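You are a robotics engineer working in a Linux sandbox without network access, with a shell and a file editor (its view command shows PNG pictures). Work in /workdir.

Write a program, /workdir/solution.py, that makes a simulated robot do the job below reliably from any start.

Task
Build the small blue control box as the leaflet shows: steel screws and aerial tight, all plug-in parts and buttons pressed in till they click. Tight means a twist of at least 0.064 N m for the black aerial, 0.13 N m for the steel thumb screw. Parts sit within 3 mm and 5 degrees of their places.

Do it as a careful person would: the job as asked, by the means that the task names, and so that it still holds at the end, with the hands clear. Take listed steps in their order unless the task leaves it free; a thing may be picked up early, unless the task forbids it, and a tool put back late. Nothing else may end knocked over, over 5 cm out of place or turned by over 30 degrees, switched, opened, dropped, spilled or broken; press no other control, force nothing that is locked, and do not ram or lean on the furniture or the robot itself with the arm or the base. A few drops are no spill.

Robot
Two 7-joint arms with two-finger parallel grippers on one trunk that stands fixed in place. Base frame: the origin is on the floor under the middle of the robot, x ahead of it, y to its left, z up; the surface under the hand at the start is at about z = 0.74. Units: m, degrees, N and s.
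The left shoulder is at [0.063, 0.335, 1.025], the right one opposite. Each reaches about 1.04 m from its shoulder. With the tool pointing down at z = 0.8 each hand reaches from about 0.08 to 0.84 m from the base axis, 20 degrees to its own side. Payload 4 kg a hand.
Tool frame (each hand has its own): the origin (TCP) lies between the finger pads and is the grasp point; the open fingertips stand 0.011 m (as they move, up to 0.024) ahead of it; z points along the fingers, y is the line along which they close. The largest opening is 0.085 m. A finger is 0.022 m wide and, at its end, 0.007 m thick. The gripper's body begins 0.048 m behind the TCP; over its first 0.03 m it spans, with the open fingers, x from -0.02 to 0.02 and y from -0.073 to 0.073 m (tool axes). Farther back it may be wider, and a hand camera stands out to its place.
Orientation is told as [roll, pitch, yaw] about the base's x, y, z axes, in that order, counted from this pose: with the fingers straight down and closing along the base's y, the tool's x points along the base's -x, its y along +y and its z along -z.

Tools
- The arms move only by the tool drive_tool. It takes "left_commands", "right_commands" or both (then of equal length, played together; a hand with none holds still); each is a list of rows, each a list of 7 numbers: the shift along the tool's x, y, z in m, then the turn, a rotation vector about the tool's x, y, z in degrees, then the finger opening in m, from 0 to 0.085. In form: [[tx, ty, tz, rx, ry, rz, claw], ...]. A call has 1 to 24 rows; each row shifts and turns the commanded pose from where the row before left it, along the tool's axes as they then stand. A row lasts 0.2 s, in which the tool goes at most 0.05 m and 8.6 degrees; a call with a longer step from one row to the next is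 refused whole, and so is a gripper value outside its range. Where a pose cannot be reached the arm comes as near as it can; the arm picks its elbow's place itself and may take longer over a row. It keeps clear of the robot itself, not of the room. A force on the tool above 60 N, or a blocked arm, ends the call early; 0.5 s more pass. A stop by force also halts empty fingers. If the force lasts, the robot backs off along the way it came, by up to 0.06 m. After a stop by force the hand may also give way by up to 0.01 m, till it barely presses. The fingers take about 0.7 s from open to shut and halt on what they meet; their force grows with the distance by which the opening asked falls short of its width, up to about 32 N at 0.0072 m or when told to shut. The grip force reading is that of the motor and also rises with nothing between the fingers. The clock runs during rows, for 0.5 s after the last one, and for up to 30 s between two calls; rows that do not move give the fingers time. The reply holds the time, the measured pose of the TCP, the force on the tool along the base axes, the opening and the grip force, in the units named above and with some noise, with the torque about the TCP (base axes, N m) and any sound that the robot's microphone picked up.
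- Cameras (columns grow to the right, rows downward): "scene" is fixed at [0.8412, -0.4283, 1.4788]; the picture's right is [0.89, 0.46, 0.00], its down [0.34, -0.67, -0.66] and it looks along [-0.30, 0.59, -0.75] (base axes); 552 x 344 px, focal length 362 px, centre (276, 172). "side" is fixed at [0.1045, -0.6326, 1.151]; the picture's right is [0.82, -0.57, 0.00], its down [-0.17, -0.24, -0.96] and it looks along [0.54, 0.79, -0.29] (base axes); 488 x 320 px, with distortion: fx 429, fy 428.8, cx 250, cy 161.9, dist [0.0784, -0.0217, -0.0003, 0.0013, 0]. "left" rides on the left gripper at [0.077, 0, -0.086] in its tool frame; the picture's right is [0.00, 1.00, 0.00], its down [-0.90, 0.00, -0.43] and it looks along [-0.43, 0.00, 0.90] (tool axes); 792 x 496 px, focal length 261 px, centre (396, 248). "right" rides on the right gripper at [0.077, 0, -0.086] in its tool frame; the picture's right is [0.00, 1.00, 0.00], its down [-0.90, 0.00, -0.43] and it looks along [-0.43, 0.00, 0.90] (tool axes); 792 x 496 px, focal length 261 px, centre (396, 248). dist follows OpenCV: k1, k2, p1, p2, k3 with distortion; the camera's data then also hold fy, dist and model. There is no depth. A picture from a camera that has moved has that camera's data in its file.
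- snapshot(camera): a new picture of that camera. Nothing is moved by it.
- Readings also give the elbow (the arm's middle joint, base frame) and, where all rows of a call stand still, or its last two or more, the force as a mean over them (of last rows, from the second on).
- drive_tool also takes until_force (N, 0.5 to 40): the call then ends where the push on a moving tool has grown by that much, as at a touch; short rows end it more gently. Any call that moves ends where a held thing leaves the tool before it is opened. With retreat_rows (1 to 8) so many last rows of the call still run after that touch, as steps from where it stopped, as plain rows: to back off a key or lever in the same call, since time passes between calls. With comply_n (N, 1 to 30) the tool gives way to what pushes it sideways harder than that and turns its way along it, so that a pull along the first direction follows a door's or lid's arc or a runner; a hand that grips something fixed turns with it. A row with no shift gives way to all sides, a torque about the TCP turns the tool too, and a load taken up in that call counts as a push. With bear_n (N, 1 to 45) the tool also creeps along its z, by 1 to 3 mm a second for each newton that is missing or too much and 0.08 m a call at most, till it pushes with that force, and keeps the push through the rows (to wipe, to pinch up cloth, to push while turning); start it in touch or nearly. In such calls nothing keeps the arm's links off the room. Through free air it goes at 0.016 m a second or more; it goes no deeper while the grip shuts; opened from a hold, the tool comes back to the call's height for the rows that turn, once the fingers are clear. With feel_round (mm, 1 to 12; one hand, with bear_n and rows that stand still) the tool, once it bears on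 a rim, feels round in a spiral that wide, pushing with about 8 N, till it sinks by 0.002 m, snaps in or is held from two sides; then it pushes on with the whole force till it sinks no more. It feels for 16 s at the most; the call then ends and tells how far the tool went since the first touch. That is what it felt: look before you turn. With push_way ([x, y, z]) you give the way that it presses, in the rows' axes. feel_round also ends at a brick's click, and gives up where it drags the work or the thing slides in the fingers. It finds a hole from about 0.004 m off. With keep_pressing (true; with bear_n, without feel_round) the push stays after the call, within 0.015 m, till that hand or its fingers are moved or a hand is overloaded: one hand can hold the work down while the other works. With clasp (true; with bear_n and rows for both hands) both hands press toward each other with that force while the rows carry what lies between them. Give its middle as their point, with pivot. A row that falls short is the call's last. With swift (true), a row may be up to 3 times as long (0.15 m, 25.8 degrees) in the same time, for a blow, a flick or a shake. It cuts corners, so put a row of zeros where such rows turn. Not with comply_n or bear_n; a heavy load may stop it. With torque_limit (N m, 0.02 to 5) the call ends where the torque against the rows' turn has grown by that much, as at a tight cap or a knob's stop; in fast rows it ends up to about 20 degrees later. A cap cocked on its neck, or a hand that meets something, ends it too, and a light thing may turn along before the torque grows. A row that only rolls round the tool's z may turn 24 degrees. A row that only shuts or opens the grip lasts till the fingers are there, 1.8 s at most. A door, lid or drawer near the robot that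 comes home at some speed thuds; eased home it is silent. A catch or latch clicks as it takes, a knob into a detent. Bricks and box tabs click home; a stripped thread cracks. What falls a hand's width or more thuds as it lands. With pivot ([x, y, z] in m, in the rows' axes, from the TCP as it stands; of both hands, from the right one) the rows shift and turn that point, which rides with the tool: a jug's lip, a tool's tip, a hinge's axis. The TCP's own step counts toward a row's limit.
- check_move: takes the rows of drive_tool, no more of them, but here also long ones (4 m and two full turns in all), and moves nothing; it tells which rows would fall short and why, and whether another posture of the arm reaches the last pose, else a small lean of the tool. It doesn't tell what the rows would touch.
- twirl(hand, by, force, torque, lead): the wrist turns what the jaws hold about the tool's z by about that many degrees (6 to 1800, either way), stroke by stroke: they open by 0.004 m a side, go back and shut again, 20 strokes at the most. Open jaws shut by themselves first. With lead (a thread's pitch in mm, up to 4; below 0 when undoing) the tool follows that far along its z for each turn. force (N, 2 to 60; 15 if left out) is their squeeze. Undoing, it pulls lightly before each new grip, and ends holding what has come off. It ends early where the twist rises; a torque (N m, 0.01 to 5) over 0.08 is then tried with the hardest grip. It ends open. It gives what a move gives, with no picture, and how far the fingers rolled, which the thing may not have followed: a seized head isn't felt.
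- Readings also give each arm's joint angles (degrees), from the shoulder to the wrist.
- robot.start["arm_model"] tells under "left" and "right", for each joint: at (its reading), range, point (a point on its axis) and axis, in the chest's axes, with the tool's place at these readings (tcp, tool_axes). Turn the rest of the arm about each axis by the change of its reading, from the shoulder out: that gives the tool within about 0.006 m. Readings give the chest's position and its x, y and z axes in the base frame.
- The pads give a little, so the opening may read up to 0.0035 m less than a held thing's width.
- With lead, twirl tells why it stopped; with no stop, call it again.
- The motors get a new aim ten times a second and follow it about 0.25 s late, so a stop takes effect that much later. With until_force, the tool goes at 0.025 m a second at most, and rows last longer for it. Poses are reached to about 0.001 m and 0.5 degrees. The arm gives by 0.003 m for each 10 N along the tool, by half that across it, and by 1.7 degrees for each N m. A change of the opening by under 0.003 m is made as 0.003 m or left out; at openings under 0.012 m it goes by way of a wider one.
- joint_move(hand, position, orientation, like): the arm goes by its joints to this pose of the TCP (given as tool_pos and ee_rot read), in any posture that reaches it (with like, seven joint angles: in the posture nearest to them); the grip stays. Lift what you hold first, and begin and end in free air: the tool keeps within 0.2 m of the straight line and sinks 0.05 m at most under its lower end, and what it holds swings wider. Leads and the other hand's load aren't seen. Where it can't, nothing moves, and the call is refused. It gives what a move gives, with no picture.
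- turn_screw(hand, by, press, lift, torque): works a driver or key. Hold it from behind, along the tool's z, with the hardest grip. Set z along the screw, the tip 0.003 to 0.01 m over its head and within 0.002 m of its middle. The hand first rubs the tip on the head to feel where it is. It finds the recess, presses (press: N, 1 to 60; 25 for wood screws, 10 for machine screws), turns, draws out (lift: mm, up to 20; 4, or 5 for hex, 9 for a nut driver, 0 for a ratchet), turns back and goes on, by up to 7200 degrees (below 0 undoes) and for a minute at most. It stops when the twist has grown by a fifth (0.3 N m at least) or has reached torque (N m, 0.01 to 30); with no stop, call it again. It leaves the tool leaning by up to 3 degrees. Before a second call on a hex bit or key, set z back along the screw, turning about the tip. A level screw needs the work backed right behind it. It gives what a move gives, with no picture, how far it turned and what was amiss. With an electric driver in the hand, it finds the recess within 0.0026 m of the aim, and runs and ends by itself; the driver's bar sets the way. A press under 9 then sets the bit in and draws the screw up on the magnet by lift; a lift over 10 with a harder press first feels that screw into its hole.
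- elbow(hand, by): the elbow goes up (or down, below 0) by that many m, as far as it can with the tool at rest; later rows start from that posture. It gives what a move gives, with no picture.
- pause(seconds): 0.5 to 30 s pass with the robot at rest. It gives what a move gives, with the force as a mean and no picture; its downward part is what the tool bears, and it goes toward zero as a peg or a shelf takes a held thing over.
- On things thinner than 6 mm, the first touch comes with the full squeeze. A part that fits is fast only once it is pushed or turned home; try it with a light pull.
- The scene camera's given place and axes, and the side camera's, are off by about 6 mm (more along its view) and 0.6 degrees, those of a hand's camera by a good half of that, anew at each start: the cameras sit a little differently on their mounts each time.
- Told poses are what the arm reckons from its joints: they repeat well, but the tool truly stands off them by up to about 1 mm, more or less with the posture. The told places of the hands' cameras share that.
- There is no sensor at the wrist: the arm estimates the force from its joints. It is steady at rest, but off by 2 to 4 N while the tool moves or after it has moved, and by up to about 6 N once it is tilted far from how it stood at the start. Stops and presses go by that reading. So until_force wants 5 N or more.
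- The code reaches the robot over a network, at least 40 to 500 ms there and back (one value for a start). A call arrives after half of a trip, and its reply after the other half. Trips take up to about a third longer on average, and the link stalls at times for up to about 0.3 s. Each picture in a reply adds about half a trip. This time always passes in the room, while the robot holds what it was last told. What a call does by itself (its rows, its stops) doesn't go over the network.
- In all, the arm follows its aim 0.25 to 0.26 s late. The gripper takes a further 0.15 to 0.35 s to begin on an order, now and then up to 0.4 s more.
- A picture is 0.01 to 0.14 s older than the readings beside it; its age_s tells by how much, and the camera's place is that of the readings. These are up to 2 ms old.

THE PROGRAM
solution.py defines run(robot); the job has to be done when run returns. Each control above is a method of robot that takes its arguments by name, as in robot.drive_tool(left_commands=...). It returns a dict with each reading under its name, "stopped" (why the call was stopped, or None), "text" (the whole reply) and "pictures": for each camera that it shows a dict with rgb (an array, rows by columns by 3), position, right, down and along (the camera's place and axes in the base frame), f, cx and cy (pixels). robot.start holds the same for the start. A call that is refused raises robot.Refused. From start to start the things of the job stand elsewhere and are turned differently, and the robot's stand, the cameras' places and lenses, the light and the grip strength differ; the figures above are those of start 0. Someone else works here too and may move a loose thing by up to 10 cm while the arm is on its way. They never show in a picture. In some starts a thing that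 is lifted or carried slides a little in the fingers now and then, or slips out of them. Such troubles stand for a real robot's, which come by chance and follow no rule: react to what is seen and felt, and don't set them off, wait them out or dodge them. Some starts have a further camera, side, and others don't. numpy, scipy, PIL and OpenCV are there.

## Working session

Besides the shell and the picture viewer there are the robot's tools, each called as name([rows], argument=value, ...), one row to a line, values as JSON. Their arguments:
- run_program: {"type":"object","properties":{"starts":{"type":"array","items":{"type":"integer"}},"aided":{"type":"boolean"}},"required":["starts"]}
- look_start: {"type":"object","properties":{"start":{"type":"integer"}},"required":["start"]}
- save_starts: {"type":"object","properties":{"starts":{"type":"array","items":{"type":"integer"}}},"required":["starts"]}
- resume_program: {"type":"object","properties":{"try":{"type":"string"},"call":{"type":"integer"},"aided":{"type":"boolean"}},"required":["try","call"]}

Start 0 reads:
t: 0.0
left_tool_pos: [0.513, 0.361, 0.9929]
left_ee_rot: [0.0, 0.0, 0.0]
left_force: [0.0, 0.0, 0.0]
left_ft_torque: [0.0, 0.0, 0.0]
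left_finger_gap: 0.0853
left_finger_force: 0.0
left_joint angles: [28.8, 27.5, 50.3, 89.7, -21.8, 73.2, -155.3]
left_elbow: [0.2381, 0.241, 1.3958]
right_tool_pos: [0.5147, -0.1748, 1.0422]
right_ee_rot: [0.0, -0.1, 0.0]
right_force: [0.0, 0.0, 0.0]
right_ft_torque: [0.0, 0.0, 0.0]
right_finger_gap: 0.0853
right_finger_force: 0.0
right_joint angles: [-5.8, 29.5, -41.8, 75.5, 19.4, 82.0, 145.2]
right_elbow: [0.2619, -0.358, 1.393]
chest position: [0.0, -0.0001, 1.0248]
chest axes: [[1.0, 0.0, 0.0], [0.0, 1.0, 0.0], [0.0, 0.0, 1.0]]
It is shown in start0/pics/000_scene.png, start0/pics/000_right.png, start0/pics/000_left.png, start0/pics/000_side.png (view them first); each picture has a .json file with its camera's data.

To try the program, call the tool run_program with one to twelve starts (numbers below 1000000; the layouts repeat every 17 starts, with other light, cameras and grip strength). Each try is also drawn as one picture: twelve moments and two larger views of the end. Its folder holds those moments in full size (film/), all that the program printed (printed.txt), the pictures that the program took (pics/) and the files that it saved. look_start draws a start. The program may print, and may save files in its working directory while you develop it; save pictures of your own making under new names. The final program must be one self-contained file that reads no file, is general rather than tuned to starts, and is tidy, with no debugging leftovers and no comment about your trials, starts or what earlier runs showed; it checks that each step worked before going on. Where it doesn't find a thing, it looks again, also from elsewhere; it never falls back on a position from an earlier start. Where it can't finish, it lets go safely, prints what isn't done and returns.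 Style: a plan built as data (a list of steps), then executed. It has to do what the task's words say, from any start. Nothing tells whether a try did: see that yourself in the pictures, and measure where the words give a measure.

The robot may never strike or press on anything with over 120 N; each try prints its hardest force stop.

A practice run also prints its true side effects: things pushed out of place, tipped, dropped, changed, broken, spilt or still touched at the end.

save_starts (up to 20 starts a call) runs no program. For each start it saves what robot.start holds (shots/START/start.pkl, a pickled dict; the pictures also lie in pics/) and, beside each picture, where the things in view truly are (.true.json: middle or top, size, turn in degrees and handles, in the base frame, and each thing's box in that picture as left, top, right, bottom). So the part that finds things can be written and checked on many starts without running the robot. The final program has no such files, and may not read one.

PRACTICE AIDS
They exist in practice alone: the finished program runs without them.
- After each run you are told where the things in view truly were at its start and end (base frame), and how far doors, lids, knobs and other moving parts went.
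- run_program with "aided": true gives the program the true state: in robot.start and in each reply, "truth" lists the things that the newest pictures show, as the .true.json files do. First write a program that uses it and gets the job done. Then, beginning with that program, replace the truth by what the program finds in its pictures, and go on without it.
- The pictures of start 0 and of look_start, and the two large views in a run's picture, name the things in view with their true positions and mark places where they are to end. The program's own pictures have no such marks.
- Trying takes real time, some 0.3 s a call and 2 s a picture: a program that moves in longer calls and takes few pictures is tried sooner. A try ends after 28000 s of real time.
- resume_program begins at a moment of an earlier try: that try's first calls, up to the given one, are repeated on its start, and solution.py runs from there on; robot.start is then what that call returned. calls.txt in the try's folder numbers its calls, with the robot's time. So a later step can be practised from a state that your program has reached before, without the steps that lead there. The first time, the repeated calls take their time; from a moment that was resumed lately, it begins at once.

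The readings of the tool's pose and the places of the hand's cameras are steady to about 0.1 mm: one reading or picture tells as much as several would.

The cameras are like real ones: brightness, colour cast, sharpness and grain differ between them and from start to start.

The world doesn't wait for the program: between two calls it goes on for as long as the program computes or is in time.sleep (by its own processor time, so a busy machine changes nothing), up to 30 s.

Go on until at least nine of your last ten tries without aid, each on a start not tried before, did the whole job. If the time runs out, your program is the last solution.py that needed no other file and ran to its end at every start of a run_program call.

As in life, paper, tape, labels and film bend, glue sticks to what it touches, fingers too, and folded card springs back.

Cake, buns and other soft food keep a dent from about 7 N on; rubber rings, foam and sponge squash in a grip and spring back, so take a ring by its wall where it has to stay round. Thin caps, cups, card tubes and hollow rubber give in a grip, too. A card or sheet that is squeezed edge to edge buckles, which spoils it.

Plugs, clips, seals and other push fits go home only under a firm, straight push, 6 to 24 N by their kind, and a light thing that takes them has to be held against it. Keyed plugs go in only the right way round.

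```bash
cd /workdir && ls -laR . | head -50 && nproc && free -g && python3 -c "import cv2, scipy, numpy, PIL; print(cv2.__version__, scipy.__version__, numpy.__version__, PIL.__version__)"; python3 --version; pip list 2>/dev/null
```

```text
.:
total 16
drwxr-xr-x  4 agent agent 4096 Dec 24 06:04 .
drwxr-xr-x 22 root  root  4096 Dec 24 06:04 ..
drwxr-xr-x  2 agent agent 4096 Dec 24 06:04 pics
drwxr-xr-x  3 agent agent 4096 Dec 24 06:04 start0

./pics:
total 8
drwxr-xr-x 2 agent agent 4096 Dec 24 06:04 .
drwxr-xr-x 4 agent agent 4096 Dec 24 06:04 ..

./start0:
total 12
drwxr-xr-x 3 agent agent 4096 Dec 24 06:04 .
drwxr-xr-x 4 agent agent 4096 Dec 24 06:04 ..
drwxr-xr-x 2 agent agent 4096 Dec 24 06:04 pics

./start0/pics:
total 1484
drwxr-xr-x 2 agent agent   4096 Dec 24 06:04 .
drwxr-xr-x 3 agent agent   4096 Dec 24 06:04 ..
-rw-r--r-- 1 agent agent    194 Jan  1  1970 000_left.json
-rw-r--r-- 1 agent agent 474200 Jan  1  1970 000_left.png
-rw-r--r-- 1 agent agent    198 Jan  1  1970 000_right.json
-rw-r--r-- 1 agent agent 463433 Jan  1  1970 000_right.png
-rw-r--r-- 1 agent agent    197 Jan  1  1970 000_scene.json
-rw-r--r-- 1 agent agent 280324 Jan  1  1970 000_scene.png
-rw-r--r-- 1 agent agent    276 Jan  1  1970 000_side.json
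-rw-r--r-- 1 agent agent 268247 Jan  1  1970 000_side.png
2
               total        used        free      shared  buff/cache   available
Mem:               3           0           3           0           0           3
Swap:              0           0           0
4.12.0 1.16.1 2.3.5 12.3.0
Python 3.13.15
```

View /workdir/start0/pics/000_scene.png

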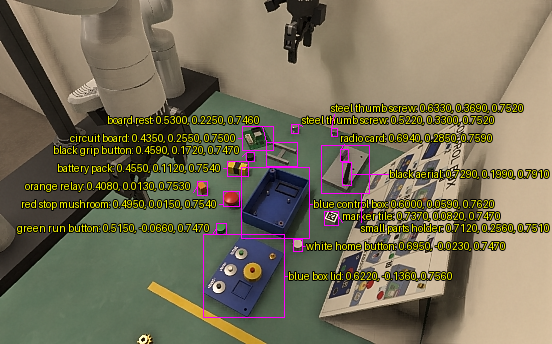

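View /workdir/start0/pics/000_right.png

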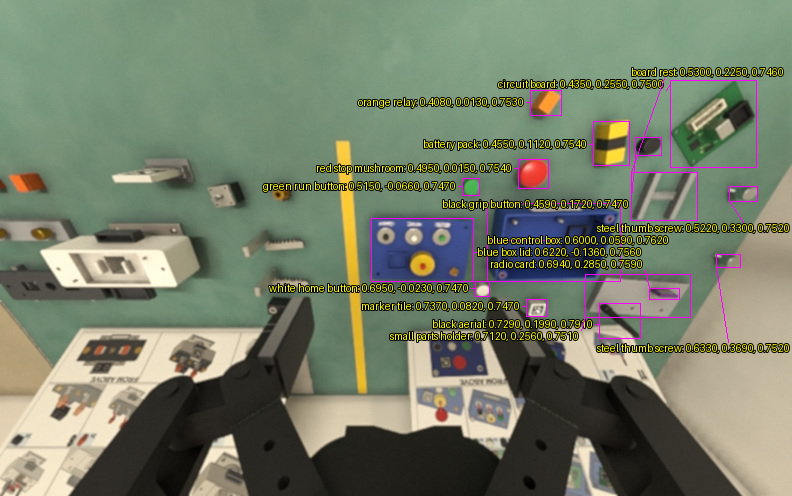

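View /workdir/start0/pics/000_left.png

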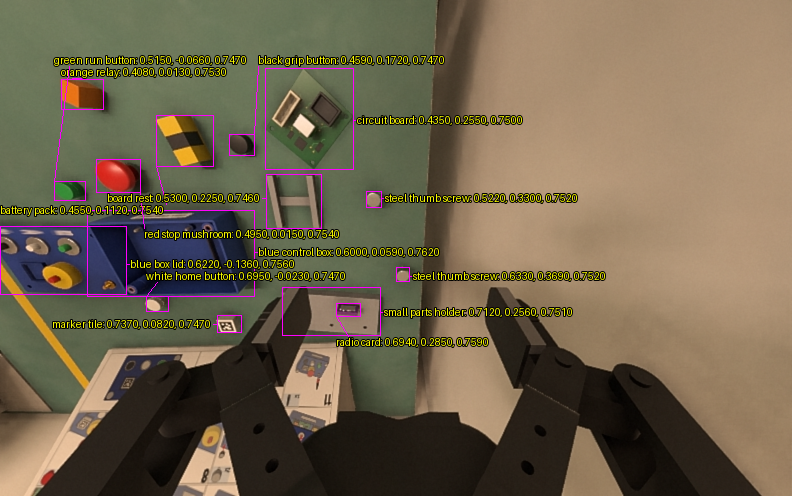

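View /workdir/start0/pics/000_side.png

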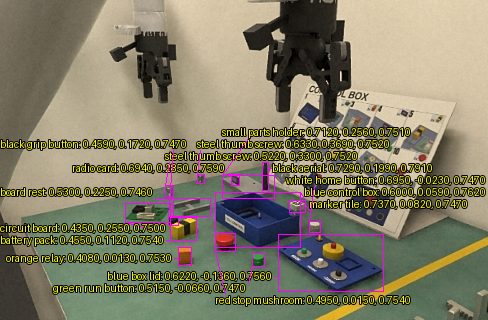

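save_starts(starts=[0,1,2,3,4,5,6,7,8,9,10,11,12,13,14,15,16])

```text
shots/0: start.pkl, pics/000_scene.true.json, pics/000_right.true.json, pics/000_left.true.json, pics/000_side.true.json
shots/1: start.pkl, pics/000_scene.true.json, pics/000_right.true.json, pics/000_left.true.json, pics/000_side.true.json
shots/2: start.pkl, pics/000_scene.true.json, pics/000_right.true.json, pics/000_left.true.json, pics/000_side.true.json
shots/3: start.pkl, pics/000_scene.true.json, pics/000_right.true.json, pics/000_left.true.json, pics/000_side.true.json
shots/4: start.pkl, pics/000_scene.true.json, pics/000_right.true.json, pics/000_left.true.json, pics/000_side.true.json
shots/5: start.pkl, pics/000_scene.true.json, pics/000_right.true.json, pics/000_left.true.json, pics/000_side.true.json
shots/6: start.pkl, pics/000_scene.true.json, pics/000_right.true.json, pics/000_left.true.json, pics/000_side.true.json
shots/7: start.pkl, pics/000_scene.true.json, pics/000_right.true.json, pics/000_left.true.json, pics/000_side.true.json
shots/8: start.pkl, pics/000_scene.true.json, pics/000_right.true.json, pics/000_left.true.json, pics/000_side.true.json
shots/9: start.pkl, pics/000_scene.true.json, pics/000_right.true.json, pics/000_left.true.json, pics/000_side.true.json
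shots/10: start.pkl, pics/000_scene.true.json, pics/000_right.true.json, pics/000_left.true.json, pics/000_side.true.json
shots/11: start.pkl, pics/000_scene.true.json, pics/000_right.true.json, pics/000_left.true.json, pics/000_side.true.json
shots/12: start.pkl, pics/000_scene.true.json, pics/000_right.true.json, pics/000_left.true.json, pics/000_side.true.json
shots/13: start.pkl, pics/000_scene.true.json, pics/000_right.true.json, pics/000_left.true.json, pics/000_side.true.json
shots/14: start.pkl, pics/000_scene.true.json, pics/000_right.true.json, pics/000_left.true.json, pics/000_side.true.json
shots/15: start.pkl, pics/000_scene.true.json, pics/000_right.true.json, pics/000_left.true.json, pics/000_side.true.json
shots/16: start.pkl, pics/000_scene.true.json, pics/000_right.true.json, pics/000_left.true.json, pics/000_side.true.json
```

```bash
cd /workdir && cat start0/pics/*.json; echo; ls -R shots | head -40
```

```text
{"position": [0.4361, 0.3613, 1.0789], "right": [0.0015, 1.0, -0.0013], "down": [0.903, -0.0008, 0.4295], "along": [0.4295, -0.0018, -0.903], "f": 261.0, "cx": 396.0, "cy": 248.0, "age_s": 0.05}{"position": [0.4384, -0.1743, 1.1281], "right": [0.0012, 1.0, -0.0008], "down": [0.9021, -0.0008, 0.4315], "along": [0.4315, -0.0012, -0.9021], "f": 261.0, "cx": 396.0, "cy": 248.0, "age_s": 0.028}{"position": [0.8412, -0.4283, 1.4788], "right": [0.8901, 0.4557, 0.0], "down": [0.342, -0.6679, -0.6611], "along": [-0.3013, 0.5884, -0.7503], "f": 361.5, "cx": 276.0, "cy": 172.0, "age_s": 0.115}{"position": [0.1045, -0.6326, 1.151], "right": [0.8246, -0.5657, 0.0], "down": [-0.165, -0.2405, -0.9565], "along": [0.5411, 0.7887, -0.2917], "f": 429.0, "cx": 250.0, "cy": 161.9, "fy": 428.8, "dist": [0.0784, -0.0217, -0.0003, 0.0013, 0], "model": "radial", "age_s":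 0.119}
shots:
0
1
10
11
12
13
14
15
16
2
3
4
5
6
7
8
9

shots/0:
pics
start.pkl

shots/0/pics:
000_left.json
000_left.png
000_left.true.json
000_right.json
000_right.png
000_right.true.json
000_scene.json
000_scene.png
000_scene.true.json
000_side.json
000_side.png
000_side.true.json

shots/1:
pics
start.pkl
```

```bash
cd /workdir && cat shots/0/pics/000_right.true.json; echo; echo; python3 -c "
import pickle
d=pickle.load(open('shots/0/start.pkl','rb'))
for k,v in d.items():
    if k=='pictures':
        for c,p in v.items(): print(c,{kk:(vv if kk!='rgb' else vv.shape) for kk,vv in p.items()})
    else: print(k,':',v)
"
```

```text
{"time_s": 0.0, "things": [{"name": "blue control box", "centre": [0.6, 0.059, 0.762], "size": [0.16, 0.11, 0.044], "yaw": -88.0, "tilt": 0, "foot_top_z": [0.74, 0.784], "box": [487, 203, 620, 281]}, {"name": "circuit board", "centre": [0.435, 0.255, 0.75], "size": [0.082, 0.07, 0.02], "yaw": 138.0, "tilt": 0, "foot_top_z": [0.74, 0.76], "box": [670, 80, 756, 167]}, {"name": "blue box lid", "centre": [0.622, -0.136, 0.756], "size": [0.16, 0.11, 0.032], "yaw": -91.0, "tilt": 0, "foot_top_z": [0.74, 0.772], "box": [371, 218, 473, 281]}, {"name": "orange relay", "centre": [0.408, 0.013, 0.753], "size": [0.016, 0.022, 0.026], "yaw": -117.0, "tilt": 0, "foot_top_z": [0.74, 0.766], "box": [530, 90, 561, 115]}, {"name": "radio card", "centre": [0.694, 0.285, 0.759], "size": [0.032, 0.006, 0.027], "yaw": -95.0, "tilt": 0, "foot_top_z": [0.746, 0.773], "box": [649, 288, 679, 299]}, {"name": "battery pack", "centre": [0.455, 0.112, 0.754], "size": [0.022, 0.05, 0.028], "yaw": -77.0, "tilt": 0, "foot_top_z": [0.74, 0.768], "box": [593, 121, 629, 165]}, {"name": "steel thumb screw", "centre": [0.522, 0.33, 0.752], "size": [0.018, 0.018, 0.025], "yaw":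 -149.0, "tilt": 0, "foot_top_z": [0.74, 0.765], "box": [729, 186, 757, 201]}, {"name": "steel thumb screw", "centre": [0.633, 0.369, 0.752], "size": [0.018, 0.018, 0.025], "yaw": 15.0, "tilt": 0, "foot_top_z": [0.74, 0.765], "box": [716, 254, 740, 267]}, {"name": "marker tile", "centre": [0.737, 0.082, 0.747], "size": [0.026, 0.026, 0.015], "yaw": -90.0, "tilt": 0, "foot_top_z": [0.74, 0.755], "box": [526, 299, 546, 316]}, {"name": "green run button", "centre": [0.515, -0.066, 0.747], "size": [0.022, 0.022, 0.015], "yaw": -106.0, "tilt": 0, "foot_top_z": [0.74, 0.755], "box": [462, 178, 479, 195]}, {"name": "white home button", "centre": [0.695, -0.023, 0.747], "size": [0.022, 0.022, 0.015], "yaw": -151.0, "tilt": 0, "foot_top_z": [0.74, 0.755], "box": [475, 281, 489, 296]}, {"name": "black grip button", "centre": [0.459, 0.172, 0.747], "size": [0.022, 0.022, 0.015], "yaw": -23.0, "tilt": 0, "foot_top_z": [0.74, 0.755], "box": [635, 137, 661, 155]}, {"name": "red stop mushroom", "centre": [0.495, 0.015, 0.754], "size": [0.038, 0.038, 0.028], "yaw": -73.0, "tilt": 0, "foot_top_z": [0.74, 0.768], "box": [518, 159, 548, 188]}, {"name": "black aerial", "centre": [0.729, 0.199, 0.791], "size": [0.015, 0.015, 0.075], "yaw": -95.0, "tilt": 0, "foot_top_z": [0.754, 0.829], "box": [599, 303, 640, 338]}, {"name": "board rest", "centre": [0.53, 0.225, 0.746], "size": [0.058, 0.07, 0.012], "yaw": -90.0, "tilt": 0, "foot_top_z": [0.74, 0.752], "box": [631, 172, 697, 220]}, {"name": "small parts holder", "centre": [0.712, 0.256, 0.751], "size": [0.15, 0.072, 0.023], "yaw": -95.0, "tilt": 0, "foot_top_z": [0.74, 0.763], "box": [585, 274, 690, 317]}]}

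stopped : None
text : t: 0.0
left_tool_pos: [0.513, 0.361, 0.9929]
left_ee_rot: [0.0, 0.0, 0.0]
left_force: [0.0, 0.0, 0.0]
left_ft_torque: [0.0, 0.0, 0.0]
left_finger_gap: 0.0853
left_finger_force: 0.0
left_joint angles: [28.8, 27.5, 50.3, 89.7, -21.8, 73.2, -155.3]
left_elbow: [0.2381, 0.241, 1.3958]
right_tool_pos: [0.5147, -0.1748, 1.0422]
right_ee_rot: [0.0, -0.1, 0.0]
right_force: [0.0, 0.0, 0.0]
right_ft_torque: [0.0, 0.0, 0.0]
right_finger_gap: 0.0853
right_finger_force: 0.0
right_joint angles: [-5.8, 29.5, -41.8, 75.5, 19.4, 82.0, 145.2]
right_elbow: [0.2619, -0.358, 1.393]
chest position: [0.0, -0.0001, 1.0248]
chest axes: [[1.0, 0.0, 0.0], [0.0, 1.0, 0.0], [0.0, 0.0, 1.0]]
t : 0.0
left_tool_pos : [0.513, 0.361, 0.9929]
left_ee_rot : [0.0, 0.0, 0.0]
left_force : [0.0, 0.0, 0.0]
left_ft_torque : [0.0, 0.0, 0.0]
left_finger_gap : 0.0853
left_finger_force : 0.0
left_joint angles : [28.8, 27.5, 50.3, 89.7, -21.8, 73.2, -155.3]
left_elbow : [0.2381, 0.241, 1.3958]
right_tool_pos : [0.5147, -0.1748, 1.0422]
right_ee_rot : [0.0, -0.1, 0.0]
right_force : [0.0, 0.0, 0.0]
right_ft_torque : [0.0, 0.0, 0.0]
right_finger_gap : 0.0853
right_finger_force : 0.0
right_joint angles : [-5.8, 29.5, -41.8, 75.5, 19.4, 82.0, 145.2]
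right_elbow : [0.2619, -0.358, 1.393]
chest position : [0.0, -0.0001, 1.0248]
chest axes : [[1.0, 0.0, 0.0], [0.0, 1.0, 0.0], [0.0, 0.0, 1.0]]
scene {'position': array([ 0.8412, -0.4283,  1.4788]), 'right': array([0.8901, 0.4557, 0.    ]), 'down': array([ 0.342 , -0.6679, -0.6611]), 'along': array([-0.3013,  0.5884, -0.7503]), 'f': 361.5, 'cx': 276.0, 'cy': 172.0, 'age_s': 0.115, 'rgb': (344, 552, 3)}
right {'position': array([ 0.4384, -0.1743,  1.1281]), 'right': array([ 1.2e-03,  1.0e+00, -8.0e-04]), 'down': array([ 9.021e-01, -8.000e-04,  4.315e-01]), 'along': array([ 0.4315, -0.0012, -0.9021]), 'f': 261.0, 'cx': 396.0, 'cy': 248.0, 'age_s': 0.028, 'rgb': (496, 792, 3)}
left {'position': array([0.4361, 0.3613, 1.0789]), 'right': array([ 0.0015,  1.    , -0.0013]), 'down': array([ 9.030e-01, -8.000e-04,  4.295e-01]), 'along': array([ 0.4295, -0.0018, -0.903 ]), 'f': 261.0, 'cx': 396.0, 'cy': 248.0, 'age_s': 0.05, 'rgb': (496, 792, 3)}
side {'position': array([ 0.1045, -0.6326,  1.151 ]), 'right': array([ 0.8246, -0.5657,  0.    ]), 'down': array([-0.165 , -0.2405, -0.9565]), 'along': array([ 0.5411,  0.7887, -0.2917]), 'f': 429.0, 'cx': 250.0, 'cy': 161.9, 'fy': 428.8, 'dist': array([ 0.0784, -0.0217, -0.0003,  0.0013,  0.    ]), 'model': 'radial', 'age_s': 0.119, 'rgb': (320, 488, 3)}
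arm_model : {'left': {'at': [28.81, 27.53, 50.31, 89.68, -21.79, 73.16, -155.27], 'range': [[-175.0, 175.0], [-126.0, 126.0], [-175.0, 175.0], [2.0, 145.0], [-175.0, 175.0], [-117.0, 117.0], [-175.0, 175.0]], 'point': [[0.06, 0.33, -0.1284], [0.0626, 0.3347, 0.0], [0.1509, 0.2934, 0.1866], [0.2379, 0.2409, 0.3709], [0.4209, 0.3187, 0.3081], [0.5131, 0.3609, 0.2774], [0.5131, 0.3608, 0.1099]], 'axis': [[0.0, 0.0, -1.0], [0.4819, 0.8762, 0.0], [0.405, -0.2227, 0.8868], [-0.2903, 0.8884, 0.3557], [0.8693, 0.4002, -0.2902], [-0.4181, 0.9084, 0.0005], [-0.0007, 0.0002, -1.0]], 'slides': [False, False, False, False, False, False, False], 'tcp': [0.513, 0.3608, -0.0321], 'tool_axes': [[-1.0, 0.0004, 0.0007], [0.0004, 1.0, 0.0002], [-0.0007, 0.0002, -1.0]]}, 'right': {'at': [-5.84, 29.55, -41.79, 75.5, 19.4, 82.0, 145.19], 'range': [[-175.0, 175.0], [-126.0, 126.0], [-175.0, 175.0], [2.0, 145.0], [-175.0, 175.0], [-117.0, 117.0], [-175.0, 175.0]], 'point': [[0.06, -0.33, -0.1284], [0.0595, -0.3353, 0.0], [0.162, -0.3522, 0.183], [0.262, -0.3577, 0.3681], [0.4283, -0.2348, 0.3414], [0.5144, -0.1747, 0.3268], [0.5145, -0.1746, 0.1593]], 'axis': [[0.0, 0.0, 1.0], [0.1018, 0.9948, 0.0], [-0.4906, 0.0502, -0.87], [-0.5008, 0.8008, 0.3286], [-0.8132, -0.5653, 0.1382], [-0.5708, 0.8211, -0.0005], [-0.0011, -0.0002, 1.0]], 'slides': [False, False, False, False, False, False, False], 'tcp': [0.5146, -0.1745, 0.0173], 'tool_axes': [[-1.0, 0.0, -0.0011], [0.0, 1.0, 0.0002], [0.0011, 0.0002, -1.0]]}}
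```

```bash
cd /workdir && mkdir -p tools view && cat > tools/tab.py <<'E'
import json,glob,pickle
for s in range(17):
    T={}
    for f in glob.glob(f'shots/{s}/pics/*.true.json'):
        for t in json.load(open(f))['things']:
            T[(t['name'],tuple(t['centre']))]=t
    d=pickle.load(open(f'shots/{s}/start.pkl','rb'))
    print('---',s,list(d['pictures']),d['left_tool_pos'],d['left_ee_rot'],d['right_tool_pos'],d['right_ee_rot'],d['chest position'], d['pictures']['left']['f'],d['pictures']['right']['f'], d['pictures']['left']['rgb'].shape)
    for k in sorted(T):
        t=T[k]
        print('  %-20s'%t['name'],t['centre'],t['size'],t['yaw'],t['tilt'],t['foot_top_z'], {k:v for k,v in t.items() if k not in('name','centre','size','yaw','tilt','foot_top_z','box')} or '')
E
python3 tools/tab.py | head -150
```

```text
--- 0 ['scene', 'right', 'left', 'side'] [0.513, 0.361, 0.9929] [0.0, 0.0, 0.0] [0.5147, -0.1748, 1.0422] [0.0, -0.1, 0.0] [0.0, -0.0001, 1.0248] 261.0 261.0 (496, 792, 3)
  battery pack         [0.455, 0.112, 0.754] [0.022, 0.05, 0.028] -77.0 0 [0.74, 0.768] 
  black aerial         [0.729, 0.199, 0.791] [0.015, 0.015, 0.075] -95.0 0 [0.754, 0.829] 
  black grip button    [0.459, 0.172, 0.747] [0.022, 0.022, 0.015] -23.0 0 [0.74, 0.755] 
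  blue box lid         [0.622, -0.136, 0.756] [0.16, 0.11, 0.032] -91.0 0 [0.74, 0.772] 
  blue control box     [0.6, 0.059, 0.762] [0.16, 0.11, 0.044] -88.0 0 [0.74, 0.784] 
  board rest           [0.53, 0.225, 0.746] [0.058, 0.07, 0.012] -90.0 0 [0.74, 0.752] 
  circuit board        [0.435, 0.255, 0.75] [0.082, 0.07, 0.02] 138.0 0 [0.74, 0.76] 
  green run button     [0.515, -0.066, 0.747] [0.022, 0.022, 0.015] -106.0 0 [0.74, 0.755] 
  marker tile          [0.737, 0.082, 0.747] [0.026, 0.026, 0.015] -90.0 0 [0.74, 0.755] 
  orange relay         [0.408, 0.013, 0.753] [0.016, 0.022, 0.026] -117.0 0 [0.74, 0.766] 
  radio card           [0.694, 0.285, 0.759] [0.032, 0.006, 0.027] -95.0 0 [0.746, 0.773] 
  red stop mushroom    [0.495, 0.015, 0.754] [0.038, 0.038, 0.028] -73.0 0 [0.74, 0.768] 
  small parts holder   [0.712, 0.256, 0.751] [0.15, 0.072, 0.023] -95.0 0 [0.74, 0.763] 
  steel thumb screw    [0.522, 0.33, 0.752] [0.018, 0.018, 0.025] -149.0 0 [0.74, 0.765] 
  steel thumb screw    [0.633, 0.369, 0.752] [0.018, 0.018, 0.025] 15.0 0 [0.74, 0.765] 
  white home button    [0.695, -0.023, 0.747] [0.022, 0.022, 0.015] -151.0 0 [0.74, 0.755] 
--- 1 ['scene', 'right', 'left', 'side'] [0.4096, 0.2076, 1.0833] [-0.1, 0.1, 0.0] [0.5199, -0.1565, 1.0334] [0.2, 0.0, 0.1] [0.0, -0.0001, 1.0249] 261.0 261.0 (496, 792, 3)
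  battery pack         [0.793, 0.343, 0.754] [0.022, 0.05, 0.028] -57.0 0 [0.74, 0.768] 
  black aerial         [0.696, 0.192, 0.791] [0.015, 0.015, 0.075] -93.0 0 [0.754, 0.829] 
  black grip button    [0.505, -0.151, 0.747] [0.022, 0.022, 0.015] 5.0 0 [0.74, 0.755] 
  blue box lid         [0.426, 0.027, 0.756] [0.16, 0.11, 0.032] -8.0 0 [0.74, 0.772] 
  blue control box     [0.605, 0.06, 0.762] [0.16, 0.11, 0.044] -90.0 0 [0.74, 0.784] 
  board rest           [0.5, 0.232, 0.746] [0.058, 0.07, 0.012] -113.0 0 [0.74, 0.752] 
  brass pinion         [0.525, -0.345, 0.75] [0.028, 0.028, 0.021] -90.0 0 [0.74, 0.761] 
  circuit board        [0.529, 0.217, 0.762] [0.082, 0.07, 0.02] 23.0 0 [0.752, 0.772] 
  green run button     [0.728, 0.12, 0.747] [0.022, 0.022, 0.015] 91.0 0 [0.74, 0.755] 
  marker tile          [0.714, 0.061, 0.747] [0.026, 0.026, 0.015] -78.0 0 [0.74, 0.755] 
  orange relay         [0.421, 0.245, 0.753] [0.016, 0.022, 0.026] -136.0 0 [0.74, 0.766] 
  radio card           [0.659, 0.277, 0.759] [0.032, 0.006, 0.027] -93.0 0 [0.746, 0.773] 
  red stop mushroom    [0.416, -0.114, 0.754] [0.038, 0.038, 0.028] -26.0 0 [0.74, 0.768] 
  steel thumb screw    [0.733, -0.005, 0.752] [0.018, 0.018, 0.025] 22.0 0 [0.74, 0.765] 
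  steel thumb screw    [0.756, 0.187, 0.752] [0.018, 0.018, 0.025] 105.0 0 [0.74, 0.765] 
  white home button    [0.687, -0.076, 0.747] [0.022, 0.022, 0.015] -66.0 0 [0.74, 0.755] 
--- 2 ['scene', 'right', 'left', 'side'] [0.54, 0.3993, 1.0175] [0.0, 0.0, 0.0] [0.4543, -0.0733, 1.0333] [0.0, 0.0, 0.0] [-0.0, -0.0001, 1.0249] 261.0 261.0 (496, 792, 3)
  battery pack         [0.794, 0.165, 0.754] [0.022, 0.05, 0.028] -26.0 0 [0.74, 0.768] 
  black aerial         [0.759, 0.29, 0.791] [0.015, 0.015, 0.075] -101.0 0 [0.754, 0.829] 
  black grip button    [0.767, -0.165, 0.747] [0.022, 0.022, 0.015] -34.0 0 [0.74, 0.755] 
  blue box lid         [0.711, -0.026, 0.756] [0.16, 0.11, 0.032] -80.0 0 [0.74, 0.772] 
  blue control box     [0.674, 0.165, 0.762] [0.16, 0.11, 0.044] -94.0 0 [0.74, 0.784] 
  board rest           [0.58, 0.325, 0.746] [0.058, 0.07, 0.012] -90.0 0 [0.74, 0.752] 
  circuit board        [0.513, 0.162, 0.75] [0.082, 0.07, 0.02] -65.0 0 [0.74, 0.76] 
  green run button     [0.555, -0.013, 0.747] [0.022, 0.022, 0.015] 30.0 0 [0.74, 0.755] 
  marker tile          [0.609, -0.123, 0.747] [0.026, 0.026, 0.015] -133.0 0 [0.74, 0.755] 
  orange relay         [0.523, 0.263, 0.753] [0.016, 0.022, 0.026] -112.0 0 [0.74, 0.766] 
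  radio card           [0.733, 0.379, 0.759] [0.032, 0.006, 0.027] -101.0 0 [0.746, 0.773] 
  red stop mushroom    [0.475, -0.127, 0.754] [0.038, 0.038, 0.028] -11.0 0 [0.74, 0.768] 
  small parts holder   [0.748, 0.348, 0.751] [0.15, 0.072, 0.023] -101.0 0 [0.74, 0.763] 
  steel thumb screw    [0.554, 0.388, 0.752] [0.018, 0.018, 0.025] -83.0 0 [0.74, 0.765] 
  steel thumb screw    [0.582, 0.471, 0.752] [0.018, 0.018, 0.025] -127.0 0 [0.74, 0.765] 
  white home button    [0.786, 0.221, 0.747] [0.022, 0.022, 0.015] 98.0 0 [0.74, 0.755] 
--- 3 ['scene', 'right', 'left', 'side'] [0.4993, 0.215, 1.0315] [0.0, 0.0, 0.2] [0.4377, -0.141, 1.0687] [0.1, 0.0, 0.1] [-0.0001, -0.0002, 1.0249] 261.0 261.0 (496, 792, 3)
  battery pack         [0.468, 0.318, 0.754] [0.022, 0.05, 0.028] -136.0 0 [0.74, 0.768] 
  black aerial         [0.647, 0.19, 0.791] [0.015, 0.015, 0.075] -116.0 0 [0.754, 0.829] 
  black grip button    [0.674, 0.119, 0.747] [0.022, 0.022, 0.015] 94.0 0 [0.74, 0.755] 
  blue box lid         [0.495, -0.195, 0.756] [0.16, 0.11, 0.032] -6.0 0 [0.74, 0.772] 
  blue control box     [0.684, 0.02, 0.762] [0.16, 0.11, 0.044] 176.0 0 [0.74, 0.784] 
  board rest           [0.53, 0.225, 0.746] [0.058, 0.07, 0.012] -90.0 0 [0.74, 0.752] 
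  circuit board        [0.406, 0.214, 0.75] [0.082, 0.07, 0.02] -94.0 0 [0.74, 0.76] 
  green run button     [0.496, -0.094, 0.747] [0.022, 0.022, 0.015] -97.0 0 [0.74, 0.755] 
  marker tile          [0.483, -0.037, 0.747] [0.026, 0.026, 0.015] -103.0 0 [0.74, 0.755] 
  orange relay         [0.537, 0.037, 0.753] [0.016, 0.022, 0.026] -31.0 0 [0.74, 0.766] 
  radio card           [0.645, 0.283, 0.759] [0.032, 0.006, 0.027] -116.0 0 [0.746, 0.773] 
  red stop mushroom    [0.661, -0.112, 0.754] [0.038, 0.038, 0.028] -84.0 0 [0.74, 0.768] 
  small parts holder   [0.651, 0.249, 0.751] [0.15, 0.072, 0.023] -116.0 0 [0.74, 0.763] 
  steel thumb screw    [0.477, 0.108, 0.752] [0.018, 0.018, 0.025] 180.0 0 [0.74, 0.765] 
  steel thumb screw    [0.739, 0.368, 0.752] [0.018, 0.018, 0.025] 24.0 0 [0.74, 0.765] 
  white home button    [0.413, 0.031, 0.747] [0.022, 0.022, 0.015] 11.0 0 [0.74, 0.755] 
--- 4 ['scene', 'right', 'left', 'side'] [0.5033, 0.2052, 0.9983] [0.0, 0.0, 0.0] [0.5139, -0.1769, 1.0152] [0.0, 0.1, -0.1] [0.0, -0.0, 1.0248] 261.0 261.0 (496, 792, 3)
  battery pack         [0.657, 0.442, 0.754] [0.022, 0.05, 0.028] -31.0 0 [0.74, 0.768] 
  black aerial         [0.798, 0.324, 0.791] [0.015, 0.015, 0.075] -101.0 0 [0.754, 0.829] 
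  black grip button    [0.556, 0.064, 0.747] [0.022, 0.022, 0.015] -158.0 0 [0.74, 0.755] 
  blue box lid         [0.775, -0.075, 0.756] [0.16, 0.11, 0.032] -73.0 0 [0.74, 0.772] 
  blue control box     [0.738, 0.147, 0.762] [0.16, 0.11, 0.044] 89.0 0 [0.74, 0.784] 
  board rest           [0.63, 0.325, 0.746] [0.058, 0.07, 0.012] -90.0 0 [0.74, 0.752] 
  brass pinion         [0.625, -0.245, 0.75] [0.028, 0.028, 0.021] -90.0 0 [0.74, 0.761] 
  circuit board        [0.521, 0.254, 0.75] [0.082, 0.07, 0.02] -39.0 0 [0.74, 0.76] 
  green run button     [0.506, -0.087, 0.747] [0.022, 0.022, 0.015] -177.0 0 [0.74, 0.755] 
  marker tile          [0.583, 0.007, 0.747] [0.026, 0.026, 0.015] -153.0 0 [0.74, 0.755] 
  orange relay         [0.611, 0.121, 0.753] [0.016, 0.022, 0.026] 127.0 0 [0.74, 0.766] 
  radio card           [0.773, 0.414, 0.759] [0.032, 0.006, 0.027] -101.0 0 [0.746, 0.773] 
  red stop mushroom    [0.616, -0.179, 0.754] [0.038, 0.038, 0.028] -118.0 0 [0.74, 0.768] 
  steel thumb screw    [0.569, 0.117, 0.752] [0.018, 0.018, 0.025] 55.0 0 [0.74, 0.765] 
  steel thumb screw    [0.742, 0.262, 0.752] [0.018, 0.018, 0.025] 126.0 0 [0.74, 0.765] 
  white home button    [0.614, 0.233, 0.747] [0.022, 0.022, 0.015] -23.0 0 [0.74, 0.755] 
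--- 5 ['scene', 'right', 'left', 'side'] [0.4825, 0.2506, 1.0083] [0.0, -0.1, 0.0] [0.5249, -0.1403, 1.0222] [0.1, 0.0, 0.1] [-0.0001, 0.0001, 1.025] 261.0 261.0 (496, 792, 3)
  battery pack         [0.571, 0.151, 0.754] [0.022, 0.05, 0.028] -26.0 0 [0.74, 0.768] 
  black aerial         [0.791, 0.185, 0.791] [0.015, 0.015, 0.075] -85.0 0 [0.754, 0.829] 
  black grip button    [0.513, -0.279, 0.747] [0.022, 0.022, 0.015] -91.0 0 [0.74, 0.755] 
  blue box lid         [0.645, -0.189, 0.756] [0.16, 0.11, 0.032] -69.0 0 [0.74, 0.772] 
  blue control box     [0.675, 0.02, 0.762] [0.16, 0.11, 0.044] -81.0 0 [0.74, 0.784] 
  board rest           [0.58, 0.225, 0.746] [0.058, 0.07, 0.012] -90.0 0 [0.74, 0.752] 
  brass pinion         [0.575, -0.345, 0.75] [0.028, 0.028, 0.021] -90.0 0 [0.74, 0.761] 
  circuit board        [0.452, -0.043, 0.75] [0.082, 0.07, 0.02] -124.0 0 [0.74, 0.76] 
  green run button     [0.509, -0.014, 0.747] [0.022, 0.022, 0.015] -178.0 0 [0.74, 0.755] 
  marker tile          [0.792, 0.029, 0.747] [0.026, 0.026, 0.015] -39.0 0 [0.74, 0.755] 
  orange relay         [0.463, 0.08, 0.753] [0.016, 0.022, 0.026] 127.0 0 [0.74, 0.766] 
  radio card           [0.741, 0.264, 0.759] [0.032, 0.006, 0.027] -85.0 0 [0.746, 0.773] 
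  red stop mushroom    [0.786, -0.061, 0.754] [0.038, 0.038, 0.028] -41.0 0 [0.74, 0.768] 
  steel thumb screw    [0.477, 0.232, 0.752] [0.018, 0.018, 0.025] -30.0 0 [0.74, 0.765] 
  steel thumb screw    [0.647, 0.293, 0.752] [0.018, 0.018, 0.025] 84.0 0 [0.74, 0.765] 
  white home button    [0.651, 0.147, 0.747] [0.022, 0.022, 0.015] 5.0 0 [0.74, 0.755] 
--- 6 ['scene', 'right', 'left', 'side'] [0.4242, 0.1771, 1.0873] [0.0, 0.0, 0.0] [0.4342, -0.1514, 1.0562] [0.1, 0.0, 0.0] [0.0002, 0.0, 1.025] 261.0 261.0 (496, 792, 3)
  battery pack         [0.591, 0.065, 0.754] [0.022, 0.05, 0.028] -23.0 0 [0.74, 0.768] 
  black aerial         [0.71, 0.208, 0.791] [0.015, 0.015, 0.075] -93.0 0 [0.754, 0.829] 
  black grip button    [0.575, -0.139, 0.747] [0.022, 0.022, 0.015] 157.0 0 [0.74, 0.755] 
  blue box lid         [0.598, -0.229, 0.756] [0.16, 0.11, 0.032] 1.0 0 [0.74, 0.772] 
  blue control box     [0.402, 0.055, 0.762] [0.16, 0.11, 0.044] -92.0 0 [0.74, 0.784] 
  board rest           [0.53, 0.225, 0.746] [0.058, 0.07, 0.012] -90.0 0 [0.74, 0.752] 
  brass pinion         [0.525, -0.345, 0.75] [0.028, 0.028, 0.021] -90.0 0 [0.74, 0.761] 
  circuit board        [0.465, 0.357, 0.75] [0.082, 0.07, 0.02] -91.0 0 [0.74, 0.76] 
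  green run button     [0.38, -0.197, 0.747] [0.022, 0.022, 0.015] -139.0 0 [0.74, 0.755] 
  marker tile          [0.601, 0.24, 0.747] [0.026, 0.026, 0.015] 176.0 0 [0.74, 0.755] 
  orange relay         [0.546, -0.044, 0.753] [0.016, 0.022, 0.026] -79.0 0 [0.74, 0.766] 
  radio card           [0.673, 0.293, 0.759] [0.032, 0.006, 0.027] -93.0 0 [0.746, 0.773] 
  red stop mushroom    [0.708, -0.039, 0.754] [0.038, 0.038, 0.028] 158.0 0 [0.74, 0.768] 
  steel thumb screw    [0.462, 0.257, 0.752] [0.018, 0.018, 0.025] 145.0 0 [0.74, 0.765] 
  steel thumb screw    [0.512, 0.155, 0.752] [0.018, 0.018, 0.025] -95.0 0 [0.74, 0.765] 
  white home button    [0.441, -0.105, 0.747] [0.022, 0.022, 0.015] 42.0 0 [0.74, 0.755] 
--- 7 ['scene', 'right', 'left', 'side'] [0.5276, 0.3248, 1.0334] [0.0, 0.0, 0.1] [0.5014, -0.2092, 0.989] [0.0, 0.0, 0.1] [0.0, -0.0, 1.0249] 261.0 261.0 (496, 792, 3)
  battery pack         [0.424, 0.209, 0.754] [0.022, 0.05, 0.028] -105.0 0 [0.74, 0.768] 
  black aerial         [0.747, 0.191, 0.791] [0.015, 0.015, 0.075] -100.0 0 [0.754, 0.829] 
  black grip button    [0.446, -0.067, 0.747] [0.022, 0.022, 0.015] -166.0 0 [0.74, 0.755] 
  blue box lid         [0.639, -0.181, 0.756] [0.16, 0.11, 0.032] -68.0 0 [0.74, 0.772] 
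  blue control box     [0.697, 0.054, 0.762] [0.16, 0.11, 0.044] 120.0 0 [0.74, 0.784] 
  brass pinion         [0.525, -0.345, 0.75] [0.028, 0.028, 0.021] -90.0 0 [0.74, 0.761] 
  circuit board        [0.422, 0.011, 0.75] [0.082, 0.07, 0.02] -171.0 0 [0.74, 0.76] 
  green run button     [0.498, 0.047, 0.747] [0.022, 0.022, 0.015] 104.0 0 [0.74, 0.755] 
  marker tile          [0.548, 0.13, 0.747] [0.026, 0.026, 0.015] 149.0 0 [0.74, 0.755] 
  orange relay         [0.617, 0.225, 0.753] [0.016, 0.022, 0.026] -15.0 0 [0.74, 0.766] 
  radio card           [0.719, 0.28, 0.759] [0.032, 0.006, 0.027] -100.0 0 [0.746, 0.773] 
  red stop mushroom    [0.494, -0.145, 0.754] [0.038, 0.038, 0.028] -139.0 0 [0.74, 0.768] 
  steel thumb screw    [0.434, 0.146, 0.752] [0.018, 0.018, 0.025] 171.0 0 [0.74, 0.765] 
  steel thumb screw    [0.581, -0.04, 0.752] [0.018, 0.018, 0.025] -7.0 0 [0.74, 0.765] 
  toothed jaw          [0.601, -0.357, 0.773] [0.062, 0.033, 0.066] -85.0 0 [0.74, 0.806] 
  white home button    [0.553, 0.035, 0.747] [0.022, 0.022, 0.015] -15.0 0 [0.74, 0.755] 
--- 8 ['scene', 'right', 'left', 'side'] [0.5135, 0.3121, 1.0173] [0.0, -0.1, 0.0] [0.4477, -0.1062, 1.0429] [0.0, 0.0, -0.1] [0.0001, 0.0002, 1.0248] 261.0 261.0 (496, 792, 3)
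  battery pack         [0.381, 0.248, 0.754] [0.022, 0.05, 0.028] -43.0 0 [0.74, 0.768] 
  black aerial         [0.715, 0.216, 0.791] [0.015, 0.015, 0.075] -93.0 0 [0.754, 0.829] 
  black grip button    [0.382, 0.001, 0.747] [0.022, 0.022, 0.015] -179.0 0 [0.74, 0.755] 
  blue box lid         [0.692, -0.139, 0.756] [0.16, 0.11, 0.032] -93.0 0 [0.74, 0.772] 
  blue control box     [0.661, 0.059, 0.762] [0.16, 0.11, 0.044] 91.0 0 [0.74, 0.784] 
  board rest           [0.51, 0.245, 0.746] [0.058, 0.07, 0.012] -100.0 0 [0.74, 0.752] 
  circuit board        [0.484, 0.293, 0.759] [0.082, 0.07, 0.02] 28.0 16 [0.74, 0.778] 
  green run button     [0.549, -0.205, 0.747] [0.022, 0.022, 0.015] 131.0 0 [0.74, 0.755] 
  marker tile          [0.554, -0.115, 0.747] [0.026, 0.026, 0.015] -119.0 0 [0.74, 0.755] 
  orange relay         [0.582, 0.355, 0.753] [0.016, 0.022, 0.026] 21.0 0 [0.74, 0.766] 
  radio card           [0.677, 0.301, 0.759] [0.032, 0.006, 0.027] -93.0 0 [0.746, 0.773] 
  red stop mushroom    [0.434, -0.082, 0.754] [0.038, 0.038, 0.028] -118.0 0 [0.74, 0.768] 
  small parts holder   [0.695, 0.272, 0.751] [0.15, 0.072, 0.023] -93.0 0 [0.74, 0.763] Traceback (most recent call last):
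  File "/workdir/tools/tab.py", line 11, in <module>
    print('  %-20s'%t['name'],t['centre'],t['size'],t['yaw'],t['tilt'],t['foot_top_z'], {k:v for k,v in t.items() if k not in('name','centre','size','yaw','tilt','foot_top_z','box')} or '')
    ~~~~~^^^^^^^^^^^^^^^^^^^^^^^^^^^^^^^^^^^^^^^^^^^^^^^^^^^^^^^^^^^^^^^^^^^^^^^^^^^^^^^^^^^^^^^^^^^^^^^^^^^^^^^^^^^^^^^^^^^^^^^^^^^^^^^^^^^^^^^^^^^^^^^^^^^^^^^^^^^^^^^^^^^^^^^^^^^^^^^^^^^^
BrokenPipeError: [Errno 32] Broken pipe
```

```bash
cd /workdir && python3 -c "
from PIL import Image
W=Image.new('RGB',(552*3,344*3))
for i in range(9):
    W.paste(Image.open(f'shots/{i}/pics/000_scene.png'),(552*(i%3),344*(i//3)))
W.save('view/a.png')
W=Image.new('RGB',(552*3,344*3))
for i in range(8):
    W.paste(Image.open(f'shots/{i+9}/pics/000_scene.png'),(552*(i%3),344*(i//3)))
W.save('view/b.png')
"
```

```text
(no output)
```

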